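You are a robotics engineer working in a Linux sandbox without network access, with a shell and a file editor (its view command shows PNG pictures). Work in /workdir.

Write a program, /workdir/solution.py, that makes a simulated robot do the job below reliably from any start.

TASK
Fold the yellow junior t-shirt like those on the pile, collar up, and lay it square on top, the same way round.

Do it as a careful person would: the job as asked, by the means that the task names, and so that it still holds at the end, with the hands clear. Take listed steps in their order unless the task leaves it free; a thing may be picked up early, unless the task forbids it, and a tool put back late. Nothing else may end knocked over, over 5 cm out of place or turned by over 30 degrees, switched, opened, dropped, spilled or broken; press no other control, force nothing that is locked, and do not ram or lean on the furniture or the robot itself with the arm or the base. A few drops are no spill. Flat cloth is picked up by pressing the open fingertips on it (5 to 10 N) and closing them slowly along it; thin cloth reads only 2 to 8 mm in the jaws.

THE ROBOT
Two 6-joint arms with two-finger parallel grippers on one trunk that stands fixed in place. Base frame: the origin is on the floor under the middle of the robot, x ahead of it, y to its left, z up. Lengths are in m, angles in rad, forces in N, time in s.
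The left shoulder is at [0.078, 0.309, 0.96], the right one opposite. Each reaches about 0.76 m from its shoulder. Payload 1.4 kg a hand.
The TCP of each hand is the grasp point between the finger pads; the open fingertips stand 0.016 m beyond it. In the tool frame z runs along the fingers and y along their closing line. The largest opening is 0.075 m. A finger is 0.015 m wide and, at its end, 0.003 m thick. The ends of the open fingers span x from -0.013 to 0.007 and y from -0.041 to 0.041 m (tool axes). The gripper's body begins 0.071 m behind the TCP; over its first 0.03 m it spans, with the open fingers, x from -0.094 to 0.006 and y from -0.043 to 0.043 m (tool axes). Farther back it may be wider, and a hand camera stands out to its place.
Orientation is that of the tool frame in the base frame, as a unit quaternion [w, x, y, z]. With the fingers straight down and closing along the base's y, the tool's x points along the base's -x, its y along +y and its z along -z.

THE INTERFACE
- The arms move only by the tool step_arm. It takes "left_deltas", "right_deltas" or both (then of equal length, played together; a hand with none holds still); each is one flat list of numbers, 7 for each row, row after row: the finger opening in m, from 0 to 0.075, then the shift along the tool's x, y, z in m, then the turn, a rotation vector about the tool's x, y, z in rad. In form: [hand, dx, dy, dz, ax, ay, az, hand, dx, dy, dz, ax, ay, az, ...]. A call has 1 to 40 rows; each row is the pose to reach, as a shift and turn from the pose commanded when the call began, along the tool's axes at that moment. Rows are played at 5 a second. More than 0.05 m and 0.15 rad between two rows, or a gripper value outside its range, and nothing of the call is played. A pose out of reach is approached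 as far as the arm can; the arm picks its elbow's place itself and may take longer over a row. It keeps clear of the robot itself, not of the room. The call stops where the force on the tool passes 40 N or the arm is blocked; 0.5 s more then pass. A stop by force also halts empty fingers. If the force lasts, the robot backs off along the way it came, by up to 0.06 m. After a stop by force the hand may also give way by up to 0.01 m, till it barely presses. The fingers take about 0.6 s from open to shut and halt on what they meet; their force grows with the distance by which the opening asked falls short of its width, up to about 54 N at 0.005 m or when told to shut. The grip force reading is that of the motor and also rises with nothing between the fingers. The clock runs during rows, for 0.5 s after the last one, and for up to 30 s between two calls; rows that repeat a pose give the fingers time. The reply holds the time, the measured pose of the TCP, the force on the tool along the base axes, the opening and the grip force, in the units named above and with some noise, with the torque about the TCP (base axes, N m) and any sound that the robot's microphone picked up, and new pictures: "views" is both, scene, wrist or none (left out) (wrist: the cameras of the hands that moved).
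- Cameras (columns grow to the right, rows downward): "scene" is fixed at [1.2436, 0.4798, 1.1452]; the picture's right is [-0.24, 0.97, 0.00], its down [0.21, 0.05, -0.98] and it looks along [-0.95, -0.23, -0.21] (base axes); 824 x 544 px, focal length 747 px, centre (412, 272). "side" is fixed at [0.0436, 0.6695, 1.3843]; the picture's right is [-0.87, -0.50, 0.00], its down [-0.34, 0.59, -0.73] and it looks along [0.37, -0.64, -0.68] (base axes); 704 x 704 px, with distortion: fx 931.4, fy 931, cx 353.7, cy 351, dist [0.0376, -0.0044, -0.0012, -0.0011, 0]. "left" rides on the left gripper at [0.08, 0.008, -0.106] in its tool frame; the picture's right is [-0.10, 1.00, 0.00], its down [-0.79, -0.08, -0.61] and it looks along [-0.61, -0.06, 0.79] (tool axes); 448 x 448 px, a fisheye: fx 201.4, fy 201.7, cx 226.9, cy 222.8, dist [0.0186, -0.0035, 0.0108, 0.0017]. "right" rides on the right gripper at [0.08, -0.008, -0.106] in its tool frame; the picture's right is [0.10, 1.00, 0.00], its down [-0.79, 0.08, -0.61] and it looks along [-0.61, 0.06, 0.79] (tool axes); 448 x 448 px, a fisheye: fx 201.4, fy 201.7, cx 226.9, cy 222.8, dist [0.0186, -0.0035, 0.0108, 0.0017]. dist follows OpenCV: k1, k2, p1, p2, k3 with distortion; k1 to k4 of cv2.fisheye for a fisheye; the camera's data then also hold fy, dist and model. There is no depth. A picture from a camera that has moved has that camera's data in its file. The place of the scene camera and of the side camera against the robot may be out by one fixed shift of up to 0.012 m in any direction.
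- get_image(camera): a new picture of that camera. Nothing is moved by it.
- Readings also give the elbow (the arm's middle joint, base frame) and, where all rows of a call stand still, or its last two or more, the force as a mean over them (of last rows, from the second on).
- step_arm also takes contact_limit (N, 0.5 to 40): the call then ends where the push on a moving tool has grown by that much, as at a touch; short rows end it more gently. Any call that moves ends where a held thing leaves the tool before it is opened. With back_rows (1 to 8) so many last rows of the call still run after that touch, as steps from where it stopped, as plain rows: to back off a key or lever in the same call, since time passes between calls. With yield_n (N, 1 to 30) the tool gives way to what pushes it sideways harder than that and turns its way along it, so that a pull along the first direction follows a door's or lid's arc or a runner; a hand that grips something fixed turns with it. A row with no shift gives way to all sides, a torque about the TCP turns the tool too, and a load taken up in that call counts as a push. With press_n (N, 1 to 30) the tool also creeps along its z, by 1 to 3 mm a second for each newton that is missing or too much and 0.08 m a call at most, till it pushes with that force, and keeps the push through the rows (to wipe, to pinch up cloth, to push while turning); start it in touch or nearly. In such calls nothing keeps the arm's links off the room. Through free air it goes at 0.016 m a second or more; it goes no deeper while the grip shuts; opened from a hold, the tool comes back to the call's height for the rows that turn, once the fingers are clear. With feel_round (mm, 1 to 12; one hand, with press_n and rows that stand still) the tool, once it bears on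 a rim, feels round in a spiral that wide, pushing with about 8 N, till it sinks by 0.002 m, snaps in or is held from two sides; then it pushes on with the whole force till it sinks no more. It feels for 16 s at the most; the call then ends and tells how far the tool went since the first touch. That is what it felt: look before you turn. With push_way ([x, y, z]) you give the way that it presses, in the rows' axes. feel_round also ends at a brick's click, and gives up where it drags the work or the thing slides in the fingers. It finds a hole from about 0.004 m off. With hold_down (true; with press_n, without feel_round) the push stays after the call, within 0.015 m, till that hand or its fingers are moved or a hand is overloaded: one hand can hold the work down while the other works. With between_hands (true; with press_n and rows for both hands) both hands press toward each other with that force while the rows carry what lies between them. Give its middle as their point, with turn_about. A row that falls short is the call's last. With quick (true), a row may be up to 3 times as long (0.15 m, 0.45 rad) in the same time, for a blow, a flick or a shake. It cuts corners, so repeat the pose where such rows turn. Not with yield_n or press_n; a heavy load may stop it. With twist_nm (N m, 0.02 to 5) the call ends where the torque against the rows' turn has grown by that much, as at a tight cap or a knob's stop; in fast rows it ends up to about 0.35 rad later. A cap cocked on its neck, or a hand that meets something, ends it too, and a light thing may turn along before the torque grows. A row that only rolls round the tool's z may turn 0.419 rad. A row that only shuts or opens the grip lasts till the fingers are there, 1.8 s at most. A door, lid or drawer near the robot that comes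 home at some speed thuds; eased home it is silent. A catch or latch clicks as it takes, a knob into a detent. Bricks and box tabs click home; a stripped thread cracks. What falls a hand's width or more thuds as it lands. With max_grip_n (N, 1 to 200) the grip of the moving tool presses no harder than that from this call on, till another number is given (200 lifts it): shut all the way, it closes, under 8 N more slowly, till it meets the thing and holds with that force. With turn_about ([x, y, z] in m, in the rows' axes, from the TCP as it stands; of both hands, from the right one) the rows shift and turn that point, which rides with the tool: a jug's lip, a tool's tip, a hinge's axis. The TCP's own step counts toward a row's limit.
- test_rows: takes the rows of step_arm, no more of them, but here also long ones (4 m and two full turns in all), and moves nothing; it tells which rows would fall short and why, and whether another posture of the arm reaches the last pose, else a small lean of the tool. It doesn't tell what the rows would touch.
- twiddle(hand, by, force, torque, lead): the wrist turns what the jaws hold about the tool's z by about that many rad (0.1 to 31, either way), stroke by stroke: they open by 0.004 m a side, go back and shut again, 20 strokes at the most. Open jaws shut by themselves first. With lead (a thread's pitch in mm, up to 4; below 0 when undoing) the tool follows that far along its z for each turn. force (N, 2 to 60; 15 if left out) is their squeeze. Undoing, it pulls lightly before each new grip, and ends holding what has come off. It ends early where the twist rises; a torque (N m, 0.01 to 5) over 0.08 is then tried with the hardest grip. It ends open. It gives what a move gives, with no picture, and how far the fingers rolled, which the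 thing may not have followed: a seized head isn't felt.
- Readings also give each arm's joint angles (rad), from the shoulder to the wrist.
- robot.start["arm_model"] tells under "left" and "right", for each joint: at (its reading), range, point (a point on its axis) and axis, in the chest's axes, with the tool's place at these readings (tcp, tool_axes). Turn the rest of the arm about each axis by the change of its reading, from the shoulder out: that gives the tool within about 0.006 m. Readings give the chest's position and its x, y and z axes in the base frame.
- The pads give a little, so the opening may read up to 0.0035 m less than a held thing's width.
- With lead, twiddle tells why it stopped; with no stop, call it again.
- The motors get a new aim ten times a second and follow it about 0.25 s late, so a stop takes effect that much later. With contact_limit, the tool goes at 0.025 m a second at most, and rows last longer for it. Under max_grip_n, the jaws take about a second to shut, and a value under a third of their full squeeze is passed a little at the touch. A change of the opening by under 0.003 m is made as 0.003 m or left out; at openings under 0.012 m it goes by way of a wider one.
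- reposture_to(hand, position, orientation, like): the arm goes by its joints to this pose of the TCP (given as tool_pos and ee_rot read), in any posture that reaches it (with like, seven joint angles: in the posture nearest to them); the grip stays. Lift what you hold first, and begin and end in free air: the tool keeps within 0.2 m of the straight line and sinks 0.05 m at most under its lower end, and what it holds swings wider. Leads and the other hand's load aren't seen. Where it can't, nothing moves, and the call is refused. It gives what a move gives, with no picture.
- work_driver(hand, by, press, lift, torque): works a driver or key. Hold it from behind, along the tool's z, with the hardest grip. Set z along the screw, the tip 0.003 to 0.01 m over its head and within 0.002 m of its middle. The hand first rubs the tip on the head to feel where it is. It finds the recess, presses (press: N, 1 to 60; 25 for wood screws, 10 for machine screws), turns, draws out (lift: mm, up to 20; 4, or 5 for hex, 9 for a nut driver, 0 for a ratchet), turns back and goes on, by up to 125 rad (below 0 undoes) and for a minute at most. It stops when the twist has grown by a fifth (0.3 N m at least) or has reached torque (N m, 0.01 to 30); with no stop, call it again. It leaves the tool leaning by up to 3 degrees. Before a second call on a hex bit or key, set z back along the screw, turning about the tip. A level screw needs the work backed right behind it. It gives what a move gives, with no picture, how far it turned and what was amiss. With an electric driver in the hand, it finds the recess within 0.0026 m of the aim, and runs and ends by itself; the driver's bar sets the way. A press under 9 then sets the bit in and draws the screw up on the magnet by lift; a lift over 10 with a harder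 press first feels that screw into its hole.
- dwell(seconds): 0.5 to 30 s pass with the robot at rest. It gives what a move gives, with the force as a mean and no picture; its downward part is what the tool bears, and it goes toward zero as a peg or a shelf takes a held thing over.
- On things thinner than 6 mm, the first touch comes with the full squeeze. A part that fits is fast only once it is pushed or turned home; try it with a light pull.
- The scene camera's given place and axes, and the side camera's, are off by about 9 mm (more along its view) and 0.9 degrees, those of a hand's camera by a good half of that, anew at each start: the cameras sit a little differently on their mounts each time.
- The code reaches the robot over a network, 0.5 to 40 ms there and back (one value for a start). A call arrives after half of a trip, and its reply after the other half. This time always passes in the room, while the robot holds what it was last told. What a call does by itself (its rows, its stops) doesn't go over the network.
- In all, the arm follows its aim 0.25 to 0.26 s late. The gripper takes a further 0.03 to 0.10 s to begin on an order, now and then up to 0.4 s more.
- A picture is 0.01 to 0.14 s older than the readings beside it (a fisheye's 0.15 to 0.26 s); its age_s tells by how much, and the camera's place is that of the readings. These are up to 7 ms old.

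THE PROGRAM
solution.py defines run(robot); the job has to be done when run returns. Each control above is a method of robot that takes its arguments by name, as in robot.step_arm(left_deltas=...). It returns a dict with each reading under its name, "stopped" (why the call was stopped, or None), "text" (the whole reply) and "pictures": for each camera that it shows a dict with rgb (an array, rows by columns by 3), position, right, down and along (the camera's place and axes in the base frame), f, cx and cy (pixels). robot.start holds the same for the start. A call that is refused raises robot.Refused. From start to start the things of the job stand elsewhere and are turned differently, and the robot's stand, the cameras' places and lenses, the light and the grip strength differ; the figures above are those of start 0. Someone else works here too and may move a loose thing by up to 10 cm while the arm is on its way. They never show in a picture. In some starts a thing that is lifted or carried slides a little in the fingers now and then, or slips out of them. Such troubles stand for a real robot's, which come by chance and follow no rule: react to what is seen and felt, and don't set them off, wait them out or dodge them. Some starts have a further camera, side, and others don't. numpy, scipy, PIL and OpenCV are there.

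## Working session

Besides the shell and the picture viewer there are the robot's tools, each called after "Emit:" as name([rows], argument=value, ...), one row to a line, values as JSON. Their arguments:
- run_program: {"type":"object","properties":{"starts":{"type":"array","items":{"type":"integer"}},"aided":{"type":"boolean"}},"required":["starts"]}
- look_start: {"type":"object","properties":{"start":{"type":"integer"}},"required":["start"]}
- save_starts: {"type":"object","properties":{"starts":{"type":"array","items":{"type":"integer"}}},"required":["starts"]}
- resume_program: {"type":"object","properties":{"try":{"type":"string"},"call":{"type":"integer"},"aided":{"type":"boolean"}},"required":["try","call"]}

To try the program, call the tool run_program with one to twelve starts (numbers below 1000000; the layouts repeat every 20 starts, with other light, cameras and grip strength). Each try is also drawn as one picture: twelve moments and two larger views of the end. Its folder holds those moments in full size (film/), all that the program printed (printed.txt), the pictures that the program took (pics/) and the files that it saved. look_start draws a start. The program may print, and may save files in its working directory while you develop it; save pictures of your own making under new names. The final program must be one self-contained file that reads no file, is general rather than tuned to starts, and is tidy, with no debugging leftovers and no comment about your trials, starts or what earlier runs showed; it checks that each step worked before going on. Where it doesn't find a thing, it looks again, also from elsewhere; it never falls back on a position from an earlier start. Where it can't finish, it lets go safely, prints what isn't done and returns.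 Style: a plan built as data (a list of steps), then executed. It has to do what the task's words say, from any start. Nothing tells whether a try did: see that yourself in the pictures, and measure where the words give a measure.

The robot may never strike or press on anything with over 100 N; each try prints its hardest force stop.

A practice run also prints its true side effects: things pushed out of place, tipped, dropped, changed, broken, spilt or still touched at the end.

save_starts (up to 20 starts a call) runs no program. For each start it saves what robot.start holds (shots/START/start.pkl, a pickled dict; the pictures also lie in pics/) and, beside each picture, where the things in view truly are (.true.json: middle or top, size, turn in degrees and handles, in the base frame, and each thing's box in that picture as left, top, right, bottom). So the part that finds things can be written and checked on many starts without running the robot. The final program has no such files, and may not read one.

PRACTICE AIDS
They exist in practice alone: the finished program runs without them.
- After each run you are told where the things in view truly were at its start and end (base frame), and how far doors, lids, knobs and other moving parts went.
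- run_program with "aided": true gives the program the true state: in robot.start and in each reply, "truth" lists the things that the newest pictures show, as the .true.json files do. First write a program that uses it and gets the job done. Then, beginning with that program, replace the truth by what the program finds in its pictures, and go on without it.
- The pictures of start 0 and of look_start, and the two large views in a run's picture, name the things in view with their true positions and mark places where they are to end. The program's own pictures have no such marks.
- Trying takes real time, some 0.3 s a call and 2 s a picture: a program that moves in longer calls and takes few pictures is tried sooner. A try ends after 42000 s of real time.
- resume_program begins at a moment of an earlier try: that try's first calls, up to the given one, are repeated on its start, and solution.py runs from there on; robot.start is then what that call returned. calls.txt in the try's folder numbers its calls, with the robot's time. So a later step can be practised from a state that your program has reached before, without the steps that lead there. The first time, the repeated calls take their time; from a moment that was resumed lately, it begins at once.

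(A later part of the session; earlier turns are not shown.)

```bash
cd /workdir; cat src/a_head.py; cat src/f_site.py; cat src/e_push.py
```

```text
"""Fold the loose t-shirt like those on the pile and lay it square on top."""
import re
from collections import namedtuple

import cv2
import numpy as np
from numpy import radians as rad
from scipy import ndimage
from scipy.optimize import least_squares, minimize
from scipy.spatial import ConvexHull
from scipy.spatial.transform import Rotation

HANDS = ("left", "right")
TABLE = 0.738  # height of the table top
TRAVEL = 0.90  # fingertips at this height clear all that lies on the table
PILE_TOP = 0.802
HALF = np.array([0.1145, 0.0945])  # half the pile's length and width
FOLD_LINE = 0.098  # from the shirt's middle to where its side is folded under
PRINT_LEVEL = 0.793  # height of the print on the pile
# The middles of the print's flag and green from the middle of a folded shirt: toward the collar, to the left.
FLAG, GREEN = np.array([0.003, -0.007, 0.0]), np.array([-0.056, 0.0015, 0.0])
UP = np.array([0.0, 0.0, 1.0])

Pose = namedtuple("Pose", "tip frame")
Place = namedtuple("Place", "middle heading")  # on the table; a shirt's heading points to its collar


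class Setback(Exception):
    """A step did not work and has to be done again."""


class Crumpled(Setback):
    """The shirt has to be opened out anew."""


def other(hand):
    return HANDS[hand == "left"]


def unit(angle):
    return np.stack([np.cos(angle), np.sin(angle), np.zeros_like(angle, float)], -1)


def at(point, z):
    return np.array([point[0], point[1], z])


def bearing(vector):
    return np.arctan2(vector[..., 1], vector[..., 0])


def wrap(angle):
    return (angle + np.pi) % (2 * np.pi) - np.pi


def length(vector):
    return np.linalg.norm(vector, axis=-1)


def combinations(*values):
    """Every combination of the values, as one flat array for each."""
    return [grid.ravel() for grid in np.meshgrid(*values, indexing="ij")]


def select(record, index):
    return type(record)(*(field[index] for field in record))


def turn(axis, angle):
    """Rotation matrices about the base axis 0, 1 or 2."""
    angle = np.asarray(angle, float)
    i, j = (axis + 1) % 3, (axis + 2) % 3
    matrix = np.zeros(angle.shape + (3, 3))
    matrix[..., axis, axis] = 1
    matrix[..., i, i] = matrix[..., j, j] = np.cos(angle)
    matrix[..., j, i] = np.sin(angle)
    matrix[..., i, j] = -np.sin(angle)
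    return matrix


def spin(vector):
    """Rotation matrices from rotation vectors."""
    vector = np.asarray(vector, float)
    return Rotation.from_rotvec(vector.reshape(-1, 3)).as_matrix().reshape(vector.shape + (3,))


def rotvec(first, second):
    """The turn from one frame to another, in the axes of the first."""
    return Rotation.from_matrix(np.swapaxes(first, -1, -2) @ second).as_rotvec()


def downward(yaw, tilt=0.0, toward=None):
    """Fingers down, the camera looking along yaw; then the tips swung by tilt toward a heading."""
    toward = yaw if toward is None else toward
    return turn(2, toward) @ turn(1, -tilt) @ turn(2, yaw - toward) @ np.diag([-1.0, 1.0, -1.0])


def abreast(middle, ahead, width, lean=0.0, tilt=0.0):
    """Both hands side by side, cameras outward, the tips leaning together and tilted ahead."""
    swing = spin(-tilt * unit(ahead + np.pi / 2))
    return {hand: Pose(middle + side * width / 2 * unit(ahead + np.pi / 2),
                       swing @ downward(ahead - side * np.pi / 2, lean))
            for hand, side, lean in zip(HANDS, (1, -1), np.broadcast_to(lean, 2))}
# ---------------------------------------------------------------- where the shirt is laid

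# A way of laying down what hangs from both hands, which stand abreast, from a place on that level. The room that it
# takes is given as half widths at distances ahead; the cloth needs the table from so far ahead, and is next taken so far ahead.
Laying = namedtuple("Laying", "width lean level path distances half_widths borne grip", defaults=[None] * 4)
# A stop on its path. Distance ahead, height and the fingers' forward tilt are for both hands, or for the left and the right.
Stop = namedtuple("Stop", "ahead height tilt aside", defaults=(0, 0))

BY_SLEEVES = Laying(0.42, 10, TABLE, [(-0.04, 0.44), (-0.08, 0.34), (0.19, 0.07), (0.23, 0.035)],
                    (0, 0.3), (0.2, 0.2), -0.02, 0.02)
BY_HEM = Laying(0.31, 10, TABLE, [(0.25, 0.47), (0.4, 0.44), (0.38, 0.38), (0.03, 0.05), (0, 0.02)],
                (0, 0.4), (0.22, 0.22), 0.08, 0.19)
IN_HALF = Laying(0.28, 10, TABLE, [(0.12, 0.3), (0.175, 0.26), (0.145, 0.205), (0.1, 0.168), (0, 0.135, 10),
                                   (-0.085, 0.045, 20), (-0.11, 0.02, 22)], (-0.155, 0.05, 0.14), (0.18, 0.22, 0.11))
BY_SIDE = Laying(0.16, (28, 23), TABLE, [(-0.09, 0.05), (-0.02, 0.2), (0.02, 0.39)])
ON_PILE = Laying(0.169, (28, 22), PILE_TOP, [
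    (-0.05, 0.345, 45, 0.005), (-0.05, (0.275, 0.265), 45, 0.005), (-0.011, (0.225, 0.218), 50, 0.005),
    ((0.071, 0.081), (0.195, 0.192), 50, 0.005), ((0.133, 0.181), (0.166, 0.172), 50, 0.005),
    ((0.095, 0.12), 0.135, 50, 0.003), ((0.037, 0.042), 0.1, 52), (-0.025, 0.07, 55), (-0.066, 0.035, 55)])


def waypoints(laying, place):
    path = []
    for stop in (Stop(*entry) for entry in laying.path):
        path.append({})
        for hand, ahead, height, tilt in zip(HANDS, *(np.broadcast_to(value, 2) for value in stop[:3])):
            middle = at(place.middle, laying.level) + turn(2, place.heading) @ [ahead, stop.aside, height]
            path[-1][hand] = abreast(middle, place.heading, laying.width, rad(laying.lean), rad(tilt))[hand]
    return path


def crosswise(place):
    """The same place, facing the shirt's right side."""
    return Place(place.middle, place.heading - np.pi / 2)


def side_grip(place):
    """The hands on the left fold line of the shirt folded in half."""
    return abreast(at(place.middle + FOLD_LINE * unit(place.heading + np.pi / 2), TABLE), place.heading - np.pi / 2,
                   0.152, rad([28, 26]))


def strain(motion, path, grip=None):
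    """How hard it is for the arms to go along a path and to pinch with given poses."""
    costs = np.array([motion.choose(poses)[1] for poses in path])
    total = 0.04 * costs.sum() + np.maximum(0, costs - 3.2).sum() + costs[-1]
    if grip:
        joints, cost = motion.choose(grip, level=12)
        twists = [motion.arms[hand].pose(q).frame[:, 1] @ grip[hand].frame[:, 0] for hand, q in joints.items()]
        total += 2 * cost + 30 * np.square(twists).sum()
    return total


def places(xs, ys, headings):
    x, y, heading = combinations(xs, ys, rad(headings))
    return Place(np.column_stack([x, y, 0 * x]), heading)


def overlap(laying, site, pile, margin=0.02):
    """How far the room that a laying takes at a site reaches into the pile's; either may be many places."""
    ahead, aside, _ = np.moveaxis((pile_points(pile) - site.middle[..., None, :]) @ turn(2, site.heading), -1, 0)
    inside = np.min([ahead - laying.distances[0], laying.distances[-1] - ahead,
                     np.interp(ahead, laying.distances, laying.half_widths) - abs(aside)], 0)
    return np.maximum(0, inside.max(-1) + margin)


def clear_of(pile, laying, site):
    """The site, moved ahead as far as the pile's true place calls for."""
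    sites = Place(site.middle + np.outer(np.arange(0, 0.061, 0.01), unit(site.heading)), np.full(7, site.heading))
    return select(sites, overlap(laying, sites, pile).argmin())


def cheapest(choices, costs, further):
    """The choice whose cost, with its further cost, is the least, and that sum."""
    total, best = np.inf, 0
    for i in np.argsort(costs):
        if costs[i] < total:
            total, best = min((total, best), (costs[i] + further(select(choices, i)), i))
    return select(choices, best), total


def spreading_site(motion, table, piles, laying):
    """Where the shirt's near end is best laid, and the cost of that."""
    sites = places(np.arange(0.28, 0.56, 0.03), np.arange(-0.2, 0.33, 0.04), np.arange(-15, 61, 15))
    costs = 30 * np.maximum(0, -table.depth(rectangle(sites, laying.borne, laying.grip + 0.15, 0.19)).min(1))
    costs += sum(40 * overlap(laying, sites, pile) for pile in piles)
    costs += 3 * abs(sites.middle[:, 0] + laying.grip - 0.36) + 4 * (sites.middle[:, 1] - 0.08) ** 2 + 0.6 * sites.heading ** 2

    def effort(site):
        path = waypoints(laying, site)
        return strain(motion, [path[1], path[-1]],
                      abreast(at(site.middle + laying.grip * unit(site.heading), TABLE), site.heading, 0.28, rad(10)))

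    return cheapest(sites, costs, effort)


def folding_sites(motion, table, way_out, way_back):
    """Places for the shirt folded in half and for the pile beside it, where both arms work best."""
    halves = places(np.arange(0.41, 0.59, 0.025), np.arange(-0.08, 0.26, 0.02), [45, 55, 65, 75])
    overhang = np.maximum(0, -table.depth(rectangle(halves, -0.1, 0.2, 0.14)).min(1))
    unborne = np.maximum(0, -table.depth(rectangle(halves, -0.115, 0, FOLD_LINE)[:, 2]))  # where the right hand pinches
    half_costs = 30 * overhang + 300 * unborne + 7 * (halves.heading - rad(52)) ** 2
    for i in np.nonzero(overhang < 0.04)[0]:
        site = select(halves, i)
        path = waypoints(IN_HALF._replace(width=0.315), site)[:1] + [waypoints(IN_HALF, site)[k] for k in (1, -1)]
        half_costs[i] += strain(motion, path, side_grip(site))
    half_costs[overhang >= 0.04] = np.inf
    piles = places(np.arange(0.37, 0.62, 0.03), np.arange(-0.36, 0.37, 0.02), [50, 60, 70, 80, 90, 100])
    pile_costs = (way_out.or_dragged(piles) + way_back.remaining(piles)) / 2 + 3 * (piles.middle[:, 1] > 0)
    pile_costs[table.depth(piles.middle) < 0.09] = np.inf
    pile_costs += [(half_costs + 80 * overlap(IN_HALF, halves, pile)).min() for pile in map(Place._make, zip(*piles))]

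    def effort(pile):
        middle, heading = crosswise(pile)
        path = waypoints(ON_PILE, Place(middle + turn(2, heading) @ [0.006, -0.016, 0], heading))  # with reach to spare
        return sum(motion.choose(path[k], straight=True)[1] for k in (0, 4, -1))

    pile, _ = cheapest(piles, pile_costs, effort)
    return select(halves, (half_costs + 80 * overlap(IN_HALF, halves, pile)).argmin()), pile


def waiting_site(motion, table, way_out, half_site, pile_site):
    """Where the pile has to wait while the shirt is spread; None if it leaves room enough where it is."""
    def cramped(pile):
        return spreading_site(motion, table, [pile], BY_SLEEVES)[1] + spreading_site(motion, table, [pile, pile_site], BY_HEM)[1] > 5

    if not cramped(way_out.goal):
        return None
    if not cramped(pile_site):
        return pile_site
    piles = places(np.arange(0.36, 0.7, 0.02), np.arange(-0.66, 0.67, 0.02), np.arange(-30, 181, 15))
    overshot = piles._replace(middle=piles.middle + 0.02 * unit(bearing(piles.middle)))
    costs = way_out.or_dragged(piles) + Pusher(motion.arms, table, pile_site, Pusher.BARE).remaining(overshot)
    costs += 40 * overlap(IN_HALF, half_site, piles)
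    for laying in (BY_SLEEVES, BY_HEM):
        costs += 40 * overlap(laying, spreading_site(motion, table, [], laying)[0], piles, 0.05)
    return select(piles, costs.argmin())
# ---------------------------------------------------------------- sliding the pile

# A fingertip pushes on a face (0: toward the collar, then on round to the left), so far to the left
# of the pile's point of balance, over that distance.
Stroke = namedtuple("Stroke", "face side distance")
Obstacle = namedtuple("Obstacle", "outline margin cost")  # the cost is for each metre by which the pile comes too near
BALANCE = -0.008  # that point, from the pile's middle toward the collar
DEPTHS, SIDES_OF_FACE = HALF[[0, 1, 0, 1]] + [BALANCE, 0, -BALANCE, 0], np.array([0.054, 0.064, 0.054, 0.064])
GYRATION = 0.0061  # square of the radius at which the table's friction acts on the pile


def pushed(place, stroke, share=1.0):
    """Where a stroke, or a share of it, leaves the pile."""
    distance = share * stroke.distance
    swing = -distance * stroke.side / GYRATION
    way, heading = place.heading + stroke.face * np.pi / 2 + swing / 2, place.heading + swing
    chord = (distance * np.sinc(swing / 2 / np.pi))[..., None] * unit(way)
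    return Place(place.middle + chord + BALANCE * (unit(place.heading) - unit(heading)), heading)


def contact(place, stroke):
    """Where the fingertip is when it touches the pile, and which way it pushes."""
    way = place.heading + stroke.face * np.pi / 2
    offset = stroke.side[..., None] * unit(way + np.pi / 2) - DEPTHS[stroke.face][..., None] * unit(way)
    return place.middle + BALANCE * unit(place.heading) + offset, way


def misplacement(place, goal):
    return length(place.middle - goal.middle), abs(wrap(place.heading - goal.heading))


class Pusher:
    """Plans strokes on the pile's lowest shirt that take the pile to a goal."""

    # Without and with the folded shirt riding on it: the pile's top, the force that slides it, how near its goal it
    # should end, and how near to the arm's base and how far from it it can be pushed, by the angle between push and arm.
    ANGLES = rad([0, 30, 60, 90, 120, 150, 180])
    BARE = PILE_TOP + 0.003, 1.5, 0.03, [0.33, 0.25, 0.21, 0, 0, 0, 0], [0.715, 0.72, 0.685, 0.645, 0.56, 0.48, 0.41]
    LADEN = PILE_TOP + 0.04, 1.9, 0.022, [0.38, 0.3, 0.24, 0, 0, 0, 0], [0.715, 0.715, 0.67, 0.6, 0.5, 0.43, 0.38]
    ACROSS = unit(rad([[24], [-24]]))  # an arm that reaches across the robot stays ahead of a line with this normal
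    CELL, CELLS = np.array([0.02, 0.02, rad(10)]), np.array([27, 75, 29])  # the grid of places: x, y, turn from the goal
    CORNER = np.array([0.24, -0.74, rad(-140)])
    HOPELESS, DRAGGING = 8.0, 2.0  # costs: of a pile that no strokes take to the goal, and of dragging it there instead
    # The corners of the closed fingertips, and the rest of the hand: fingers, body, rail, camera and wrist.
    FINGERTIPS = np.column_stack(combinations([-0.005, 0.01], [-0.004, 0.004], [0.0]))
    HAND = np.array([(x, side * y, -z) for side in (-1, 1) for x, y, z in [
        *((x, y, z) for y, z in ((0.01, 0.02), (0.019, 0.04), (0.031, 0.055), (0.032, 0.08)) for x in (0.01, -0.005 - z)),
        (0.01, 0.043, 0.087), (-0.091, 0.043, 0.087), (-0.037, 0.068, 0.116), (-0.105, 0, 0.116),
        (0.075, 0.02, 0.1), (0.105, 0.02, 0.125), (-0.041, 0.04, 0.18)]])

    def __init__(self, arms, table, goal, load, obstacle=None, outward=False):
        """Work out, for a grid of places, the cost of getting to the goal from each, or outward from it to each."""
        self.arms, self.table, self.goal, self.obstacle = arms, table, goal, obstacle
        self.top, self.force, self.tolerance, *self.reach = load
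        self.failed = []  # where strokes began that came to grief
        self.visited = []  # where the pile has been
        self.corner = goal.middle - self.CELL * np.round((goal.middle - self.CORNER) / self.CELL)  # one cell is the goal
        grid = self.corner + self.CELL * np.column_stack(combinations(*map(range, self.CELLS)))
        places = Place(grid * [1, 1, 0], goal.heading + grid[:, 2])
        usable = np.nonzero(table.depth(places.middle) > 0.08)[0]
        moves = []
        for stroke in map(Stroke._make, zip(*self.strokes(7, [0.02, 0.04, 0.065, 0.095]))):
            costs = self.cost(pushed(select(places, usable), stroke, -1.0 * outward), stroke).min(0)
            starts = usable[np.isfinite(costs)]
            moves.append((starts.astype(np.int32), costs[np.isfinite(costs)].astype(np.float32),
                          self.cells(pushed(select(places, starts), stroke, -1.0 if outward else 1.0))))
        values = self.untidiness(places)
        for _ in range(14):
            self.values = ndimage.gaussian_filter(values.reshape(self.CELLS), 0.4)
            for starts, costs, ends in moves:
                values[starts] = np.minimum(values[starts], costs + self.lookup(ends))

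    def strokes(self, sides, distances):
        """Strokes that keep well away from the pile's corners."""
        face, side, distance = combinations(np.arange(4), np.linspace(-1, 1, sides), distances)
        strokes = Stroke(face, side * SIDES_OF_FACE[face], distance)
        return select(strokes, abs(pushed(Place(0, 0), strokes).heading) < 0.85)

    def cells(self, places):
        grid = np.column_stack([places.middle[:, :2], wrap(places.heading - self.goal.heading)])
        return ((grid - self.corner) / self.CELL).T.astype(np.float32)

    def lookup(self, cells):
        return ndimage.map_coordinates(self.values, cells, order=1, cval=self.HOPELESS)

    def untidiness(self, place):
        """The cost of leaving the pile at a place."""
        away, askew = misplacement(place, self.goal)
        error = (away ** 2 + (0.12 * askew) ** 2) / self.tolerance ** 2
        return np.minimum(0.2 * error + 0.1 * error ** 2, self.HOPELESS)

    def remaining(self, places):
        """The cost of getting to the goal from each place."""
        return np.minimum(self.untidiness(places), self.lookup(self.cells(places)))

    def or_dragged(self, places):
        """The same, or that of dragging the pile where that is less."""
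        return np.minimum(self.remaining(places), self.DRAGGING + 3 * misplacement(places, self.goal)[0])

    def cost(self, place, stroke):
        """The cost of strokes for each hand."""
        margins, trespass = 1.0, 0.0
        for share in (0, 1):
            now = pushed(place, stroke, share)
            tip, way = contact(now, stroke)
            offsets = tip - [[at(self.arms[hand].base, 0)] for hand in HANDS]
            angles = abs(wrap(way - bearing(offsets)))
            near, far = (np.interp(angles, self.ANGLES, limits) for limits in self.reach)
            for margin in (self.table.depth(now.middle) - 0.08, self.table.depth(tip - 0.03 * unit(way)),
                           tip[:, 0] - 0.245 - 0.11 * np.maximum(0, np.cos(way)), length(offsets) - near,
                           far - length(offsets), (offsets * self.ACROSS).sum(-1)):
                margins = np.minimum(margins, margin)
            if self.obstacle:
                points = np.concatenate([pile_points(now), (tip - 0.03 * unit(way))[:, None]], 1)
                trespass += self.obstacle.cost * np.maximum(0, self.obstacle.outline.depth(points).max(1) + self.obstacle.margin)
        return np.where(margins < 0, np.inf,
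                        0.13 + 10 * stroke.distance ** 2 + 6 * np.maximum(0, 0.02 - margins) + trespass)

    def drag_goal(self, place, reluctance):
        """Where the pile is best drawn in to before it is pushed; that is where it is if strokes alone do better."""
        shifts = 0.02 * np.column_stack(combinations(np.arange(-9, 10), np.arange(-6, 7), [0]))
        shifts = shifts[shifts @ unit(bearing(-place.middle)) >= 0.7 * length(shifts)]
        places = Place(place.middle + shifts, np.full(len(shifts), place.heading))
        return places.middle[np.argmin(self.remaining(places) + reluctance * shifts.any(1) + 3 * length(shifts))]

    def next_stroke(self, place):
        """The best stroke, with the hand for it and its path; None if the pile is best left where it is."""
        strokes = self.strokes(19, np.arange(0.018, 0.1, 0.011))
        ends = pushed(place, strokes)
        totals = self.cost(place, strokes) + self.remaining(ends)
        for away, askew in (misplacement(ends, earlier) for earlier in self.visited):
            totals += 0.25 * np.exp(-(away / 0.035) ** 2 - (askew / 0.3) ** 2)
        self.visited.append(place)
        for tip in self.failed:
            totals += length(contact(place, strokes)[0] - tip) < 0.04
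        for side, index in zip(*np.unravel_index(np.argsort(totals, axis=None)[:150], totals.shape)):
            if totals[side, index] < self.untidiness(place):
                hand, stroke = HANDS[side], select(strokes, index)
                path = self.path(hand, place, stroke)
                if path:
                    return stroke, hand, path
        return None

    def postures(self, hand, tip, way, stroke):
        """Postures, with their costs, in which the closed fingers meet the pile steeply, and at its lowest shirt first."""
        arm = self.arms[hand]
        yaw, tilt, lean = combinations(rad(np.arange(-110, 111, 10)), rad([8, 14, 21, 28, 35, 43]), rad(np.arange(-50, 51, 10)))
        frames = spin(-tilt[:, None] * unit(way + np.pi / 2)) @ downward(bearing(tip - arm.base) + yaw, lean, way + np.pi / 2)
        ends, body = (points @ frames.transpose(0, 2, 1) for points in (self.FINGERTIPS, self.HAND))
        leading = ends[np.arange(len(ends)), (ends @ unit(way)).argmax(1)]
        lowest = ends[..., 2].min(1)
        q, _ = solved = arm.solve(tip - np.column_stack([leading[:, :2], lowest]), frames)
        freedom = np.minimum(arm.freedom(*solved, arm.pose(q).tip, frames), 2.8 - q[:, 2])
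        heights = body[..., 2] - lowest[:, None]
        behind = np.minimum(*((leading[:, None] - body) @ unit(way + error) for error in (-0.1, 0.1)))
        beside = abs(stroke.side + (body - leading[:, None]) @ unit(way + np.pi / 2)) - HALF[1 - stroke.face % 2] - 0.02
        clearance = np.minimum(np.max([TABLE + heights - self.top - 0.01, behind - 0.05 * heights, beside], 0),
                               heights - 0.006 + 0.1 * self.HAND[:, 2]).min(1)
        wedge = (behind / heights)[:, self.HAND[:, 2] == -0.02].min(1)
        fault = 40 * np.maximum(0, 0.08 - freedom) + 300 * np.maximum(0, -clearance)
        return q, fault + 0.2 * (1 + frames[:, 2, 2]) + 0.6 * np.maximum(0, wedge - 0.15) + 40 * (leading[:, 2] - lowest)

    def path(self, hand, place, stroke):
        """The hand's poses from before a stroke till after it, and the forces it exerts; None if it has none."""
        tips, ways = contact(pushed(place, stroke, np.array([0, 0, 0.25, 0.5, 0.75, 1, 1])), stroke)
        ahead, loaded = np.array([[-0.025, 0, 0.003, 0.003, 0.003, 0.003, -0.02], [0, 0.3, 1, 1, 1, 1, 0]])
        layers = []
        for tip, way in zip(tips + ahead[:, None] * unit(ways) + TABLE * UP, ways):
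            q, cost = self.postures(hand, tip, way, stroke)
            q, cost = q[cost < 1], cost[cost < 1]
            if not len(q):
                return None
            totals = cost[None] + (layers[-1][2][:, None] + ((q - layers[-1][0][:, None]) ** 2).sum(-1) if layers else 0)
            layers.append((q, totals.argmin(0), totals.min(0)))
        choice, path = layers[-1][2].argmin(), []
        for q, came_from, _ in layers[::-1]:
            path.insert(0, q[choice])
            choice = came_from[choice]
        if abs(np.diff(path, axis=0)).max() < 0.9:
            return self.arms[hand].pose(np.array(path)), self.force * loaded[:, None] * unit(ways)
        return None
```

```bash
cd /workdir; cat src/d_find.py; ls dev
```

```text
# ---------------------------------------------------------------- finding things

def disc(radius):
    return np.hypot(*np.mgrid[-radius:radius + 1, -radius:radius + 1]) < radius + 0.5


class Plot:
    """A square grid on the table, for pictures from above."""

    def __init__(self, middle, reach, cell):
        self.middle, self.cell = at(middle, 0), cell
        steps = np.arange(-reach, reach + cell / 2, cell)
        self.points = self.middle + np.stack(np.meshgrid(steps, steps, [0.0], indexing="ij"), -1)[:, :, 0]

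    def seen(self, views, images, z):
        """Each view's image on the level z; not a number where that view is blocked."""
        points = self.points + z * UP
        return np.array([np.where(view.sample(view.clear, points) > 0.99, view.sample(image, points), np.nan)
                         for view, image in zip(views, images)])

    def cloth(self, views, z):
        """The cells on the level z that look yellow from everywhere."""
        seen = self.seen(views, [view.yellow for view in views], z)
        return (seen > 0.5).any(0) & ~(seen <= 0.5).any(0)


class Outline:
    """The convex outline of points on the table."""

    def __init__(self, points):
        self.edges = ConvexHull(np.asarray(points)[:, :2]).equations

    def depth(self, points):
        """How far points lie inside; below zero, outside."""
        return -(points[..., :2] @ self.edges[:, :2].T + self.edges[:, 2]).max(-1)


def find_table(views, pile):
    """The table top: the rectangle round the area about the shirts that looks smooth from all sides."""
    plot = Plot(pile, 1.0, 0.005)
    logs = plot.seen(views, [np.log(view.rgb.mean(-1) + 8) for view in views], TABLE)
    slopes = np.sort(np.hypot(*np.gradient(ndimage.gaussian_filter(logs, (0, 1, 1), truncate=2), axis=(1, 2))), 0)
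    slope = np.take_along_axis(slopes, np.isfinite(slopes).sum(0)[None] // 2 % len(views), 0)[0]
    near, ahead = length(plot.points - plot.middle) < 0.45, plot.points[..., 0] > 0.17
    labels, _ = ndimage.label(ndimage.binary_opening(ahead & (slope < 3 * np.nanpercentile(slope[near], 20)), disc(6)))
    top = labels == np.bincount(labels[near & (labels > 0)]).argmax()
    top |= plot.cloth(views, TABLE) & near & ahead & (length(plot.points - plot.middle) < 0.16)
    return Outline(cv2.boxPoints(cv2.minAreaRect(plot.points[top][:, :2].astype(np.float32))))


def rectangle(place, back, front, half_width):
    """Points round a rectangle about a place, or about many."""
    along, across = combinations([back, (back + front) / 2, front], [-half_width, 0, half_width])
    offsets = np.column_stack([along, across, np.zeros(9)])
    return np.asarray(place.middle)[..., None, :] + offsets @ turn(2, -np.asarray(place.heading))


def pile_points(place):
    return rectangle(place, -HALF[0], *HALF)


Print = namedtuple("Print", "view flag green")  # a view, and the pixels of the flag and of the green under it


def blobs(view, mask, z, least, most):
    """The pixels that show the middles of the mask's patches whose area on the level z fits."""
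    labels, count = ndimage.label(mask)
    rim = ndimage.binary_dilation(~view.clear, iterations=3)
    for label, box in enumerate(ndimage.find_objects(labels), 1):
        rows, columns = np.array(np.nonzero(labels[box] == label)) + [[box[0].start], [box[1].start]]
        if len(rows) >= 6 and not rim[rows, columns].any():
            pixels = np.column_stack([columns, rows])
            points = view.ground(pixels, z)
            areas = abs(np.cross(view.ground(pixels + [1, 0], z) - points, view.ground(pixels + [0, 1], z) - points)[:, 2])
            if least < areas.sum() < most:
                yield view.pixels(areas @ points / areas.sum())


def prints(views, z, near, within):
    """Every sight of the shirts' print near a spot, taken to lie on the level z."""
    found = []
    for view in views:
        green = ndimage.binary_fill_holes(ndimage.binary_closing(view.green))
        greens = list(blobs(view, green, z, 0.0011, 0.0035))
        for flag in blobs(view, view.red, z, 0.0002, 0.0016):
            point = view.ground(flag, z)
            found += [Print(view, flag, spot) for spot in greens
                      if 0.046 < length(point - view.ground(spot, z)) < 0.07 and length(point - at(near, z)) < within]
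    return found


def place_of(sights, z):
    """Where a folded shirt lies, from sights of its print; near sights count most."""
    flags, greens = (np.array([sight.view.ground(sight[part], z) for sight in sights]) for part in (1, 2))
    weights = np.linalg.norm(flags - [sight.view.position for sight in sights], axis=1) ** -4.0
    flag, green = (np.average(points, axis=0, weights=weights) for points in (flags, greens))
    heading = bearing(flag - green) - bearing(FLAG - GREEN)
    return Place(at(flag - turn(2, heading) @ FLAG, 0), wrap(heading))


def agreeing(sights, z):
    """The largest group of sights that show the print at one place."""
    flags = np.array([sight.view.ground(sight.flag, z) for sight in sights]).reshape(-1, 3)
    close = np.linalg.norm(flags[:, None] - flags, axis=-1) < 0.045
    return [sight for sight, member in zip(sights, max(close, key=sum, default=[])) if member]


def relief(views, plot):
    """The height of the cloth on the pile: for each cell, the level on which the views' shading agrees best."""
    levels = PILE_TOP + np.arange(-0.016, 0.07, 0.002)
    shades = [np.log(view.rgb[..., :2].mean(-1) + 8) for view in views]
    scores = []
    for z in levels:
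        points, patterns = plot.points + z * UP, []
        for view, shade in zip(views, shades):
            pattern = view.sample(shade, points)
            pattern -= ndimage.gaussian_filter(pattern, 2)
            patterns.append(view.sample(view.yellow, points) * pattern / np.sqrt(ndimage.gaussian_filter(pattern ** 2, 2) + 1e-5))
        scores.append(np.sum(patterns, 0) ** 2 - np.sum(np.square(patterns), 0))
    scores = ndimage.gaussian_filter(np.array(scores), (0.8, 2.5, 2.5))
    heights = np.where(scores.max(0) > 1.4, levels[scores.argmax(0)], levels[0])
    return ndimage.grey_opening(ndimage.median_filter(heights, 7), footprint=disc(4))


def bulges(views, pile):
    """The spots where the shirt on the pile stands up, the highest first."""
    plot = Plot(pile.middle, 0.17, 0.002)
    excess = np.maximum(0, relief(views, plot) - PILE_TOP - 0.031)
    excess = ndimage.gaussian_filter(excess, 2) * (excess > 0) * (Outline(pile_points(pile)).depth(plot.points) > 0.012)
    spots = []
    while excess.any():
        spots.append(plot.points[np.unravel_index(excess.argmax(), excess.shape)])
        excess[length(plot.points - spots[-1]) < 0.045] = 0
    return spots


def rim(plot, cloth, step=0.002):
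    """Evenly spaced points round the largest patch, anticlockwise, as complex numbers."""
    cells = max(cv2.findContours(cloth.astype(np.uint8), cv2.RETR_EXTERNAL, cv2.CHAIN_APPROX_NONE)[0], key=len)[:, 0]
    points = ndimage.gaussian_filter1d(plot.points[cells[:, 1], cells[:, 0]] @ [1, 1j, 0], 1, mode="wrap")
    points = np.r_[points, points[0]]
    way = np.r_[0, np.cumsum(abs(np.diff(points)))]
    return np.interp(np.arange(0, way[-1], step), way, points)


def flat(number):
    """The point or direction on the table that a complex number stands for."""
    return np.stack([number.real, number.imag, 0 * number.real], -1)


def right_angles(points, step=0.002):
    """Where a rim makes a clean right angle: the corner, the ways of its long and short leg, and the misfit."""
    found = []
    for points, left in ((points, 1j), (points[::-1], -1j)):
        offsets = np.arange(-32, 20)
        ideal = np.where(offsets < 0, 1, left) * offsets * step
        parts = points[(np.arange(len(points))[:, None] + offsets) % len(points)]
        ways = np.exp(1j * np.angle(parts @ (ideal - ideal.mean()).conj()))
        corners = parts.mean(1) - ways * ideal.mean()
        misfits = np.sqrt((abs(parts - corners[:, None] - ways[:, None] * ideal) ** 2).mean(1))
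        best = (misfits == ndimage.minimum_filter1d(misfits, 21, mode="wrap")) & (misfits < 0.003)
        found += zip(corners[best], -ways[best], left * ways[best], misfits[best])
    return found


class Shape:
    """The loose shirt as seen from above."""

    def __init__(self, views, plot, table, pile):
        self.plot, self.table = plot, table
        room = (table.depth(plot.points) > -0.06) & (Outline(pile_points(pile)).depth(plot.points) < -0.012)
        labels, _ = ndimage.label(ndimage.binary_opening(plot.cloth(views, TABLE + 0.004) & room, disc(round(0.004 / plot.cell))))
        self.cloth = ndimage.binary_fill_holes(labels == 1 + np.bincount(labels.ravel(), minlength=2)[1:].argmax())
        self.area = self.cloth.sum() * plot.cell ** 2
        if self.area < 0.01:
            raise Setback("the loose shirt is not in sight")
        self.sights = ndimage.binary_dilation(self.cloth, iterations=25) & (
            plot.seen(views, [view.yellow for view in views], TABLE + 0.004) > 0.5)
        self.rim = rim(plot, self.cloth)
        self.middle = plot.points[self.cloth].mean(0)

    def cuff(self):
        """A corner that lies flat and looks square from most sides, and the ways of its long and short edge."""
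        found = [angle for sight in self.sights if (sight & self.cloth).sum() > 700
                 for angle in right_angles(rim(self.plot, sight)) if abs(angle[0] - self.rim).min() < 0.018]
        if not found:
            return None
        corners, longs, shorts, misfits = map(np.array, zip(*found))
        votes = ((abs(corners[:, None] - corners) < 0.02) & (abs(longs[:, None] - longs) < 0.3)
                 & (abs(shorts[:, None] - shorts) < 0.3)) / (1 + (misfits / 0.0012) ** 2)
        return [flat(np.average(part, weights=max(votes, key=sum))) for part in (corners, longs, shorts)]

    def end(self, heading):
        """The left and the right corner of the end that points against this heading."""
        points = flat(self.rim)
        along = points @ unit(heading)
        points = points[along < along.min() + 0.14]
        return [points[(points @ unit(heading + side * 0.75 * np.pi)).argmax()] for side in (1, -1)]

    def around(self, place):
        """The rim as seen from a place: ahead and to the left, as complex numbers."""
        return (self.rim - place.middle @ [1, 1j, 0]) * np.exp(-1j * place.heading)

    def squared(self, place):
        """The place, turned square to the shirt's straight edges behind it."""
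        points = self.around(place)
        slants = np.angle((np.roll(points, 15) - np.roll(points, -15)) ** 4) / 4
        edges = (points.real < -0.06) & (abs(slants) < 0.3) & (self.table.depth(flat(self.rim)) > 0.015)
        return Place(place.middle, place.heading + (np.median(slants[edges]) if edges.any() else 0))

    def span(self, place, band):
        """How far the shirt reaches back and ahead along a band through a place."""
        points = self.around(place)
        points = points[abs(points.imag) < band].real
        return (points.min(), points.max()) if len(points) else (0.0, 0.0)

    def covers(self, place, back, front, half_width):
        """The share that the shirt covers of a rectangle about a place, as far as that is on the table."""
        inside = Outline(rectangle(place, back, front, half_width)).depth(self.plot.points) > 0
        return self.cloth[inside & (self.table.depth(self.plot.points) > 0.015)].mean()

    def outermost(self, heading):
        points = flat(self.rim)
        return points[(points @ unit(heading)).argmax()]

    def outline(self):
        return Outline([self.outermost(way) for way in rad(np.arange(0, 360, 30))])

    def farthest(self, point):
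        points = flat(self.rim)
        return points[length(points - point).argmax()]
__pycache__
arm.py
build.py
cache_cal.pkl
cal.py
cal2.py
devrun.py
driver.py
ed.py
film.py
film2.py
final.py
final_097.py
final_107.py
final_110.py
fitclash.py
fitclash2.py
flat.py
fx.py
geo.py
hang.py
hang2.py
hauls.py
heap.py
hem.py
judge.py
laid.py
last.py
lay.py
lays.py
lip.py
main.py
mkcache.py
multi.py
orth.py
raw.py
relief.py
shape.py
shear.py
show.py
spy.py
src_070
src_082
src_085
src_090
src_095
src_096
src_097
src_107
src_108
src_109
src_110
src_planJ
st.py
st2.py
stage.py
states.py
stiff.py
strokes.py
surv.py
t_a.py
t_all.py
t_b.py
t_cal.py
t_cal2.py
t_cal3.py
t_clasp.py
t_cuff.py
t_drag.py
t_edge.py
t_ext.py
t_far.py
t_fp.py
t_grip.py
t_h.py
t_hang.py
t_heap.py
t_heap2.py
t_knock.py
t_lay.py
t_lay2.py
t_map.py
t_mask.py
t_pinch.py
t_pinch2.py
t_plan.py
t_pr.py
t_prior.py
t_reg.py
t_rel.py
t_sh2.py
t_size.py
t_tab.py
t_tie.py
t_tip.py
t_top.py
t_tw.py
t_var.py
t_w.py
t_w2.py
t_w3.py
t_w4.py
t_z.py
t_z2.py
t_z3.py
t_z5.py
t_z6.py
top.py
zone.py
```

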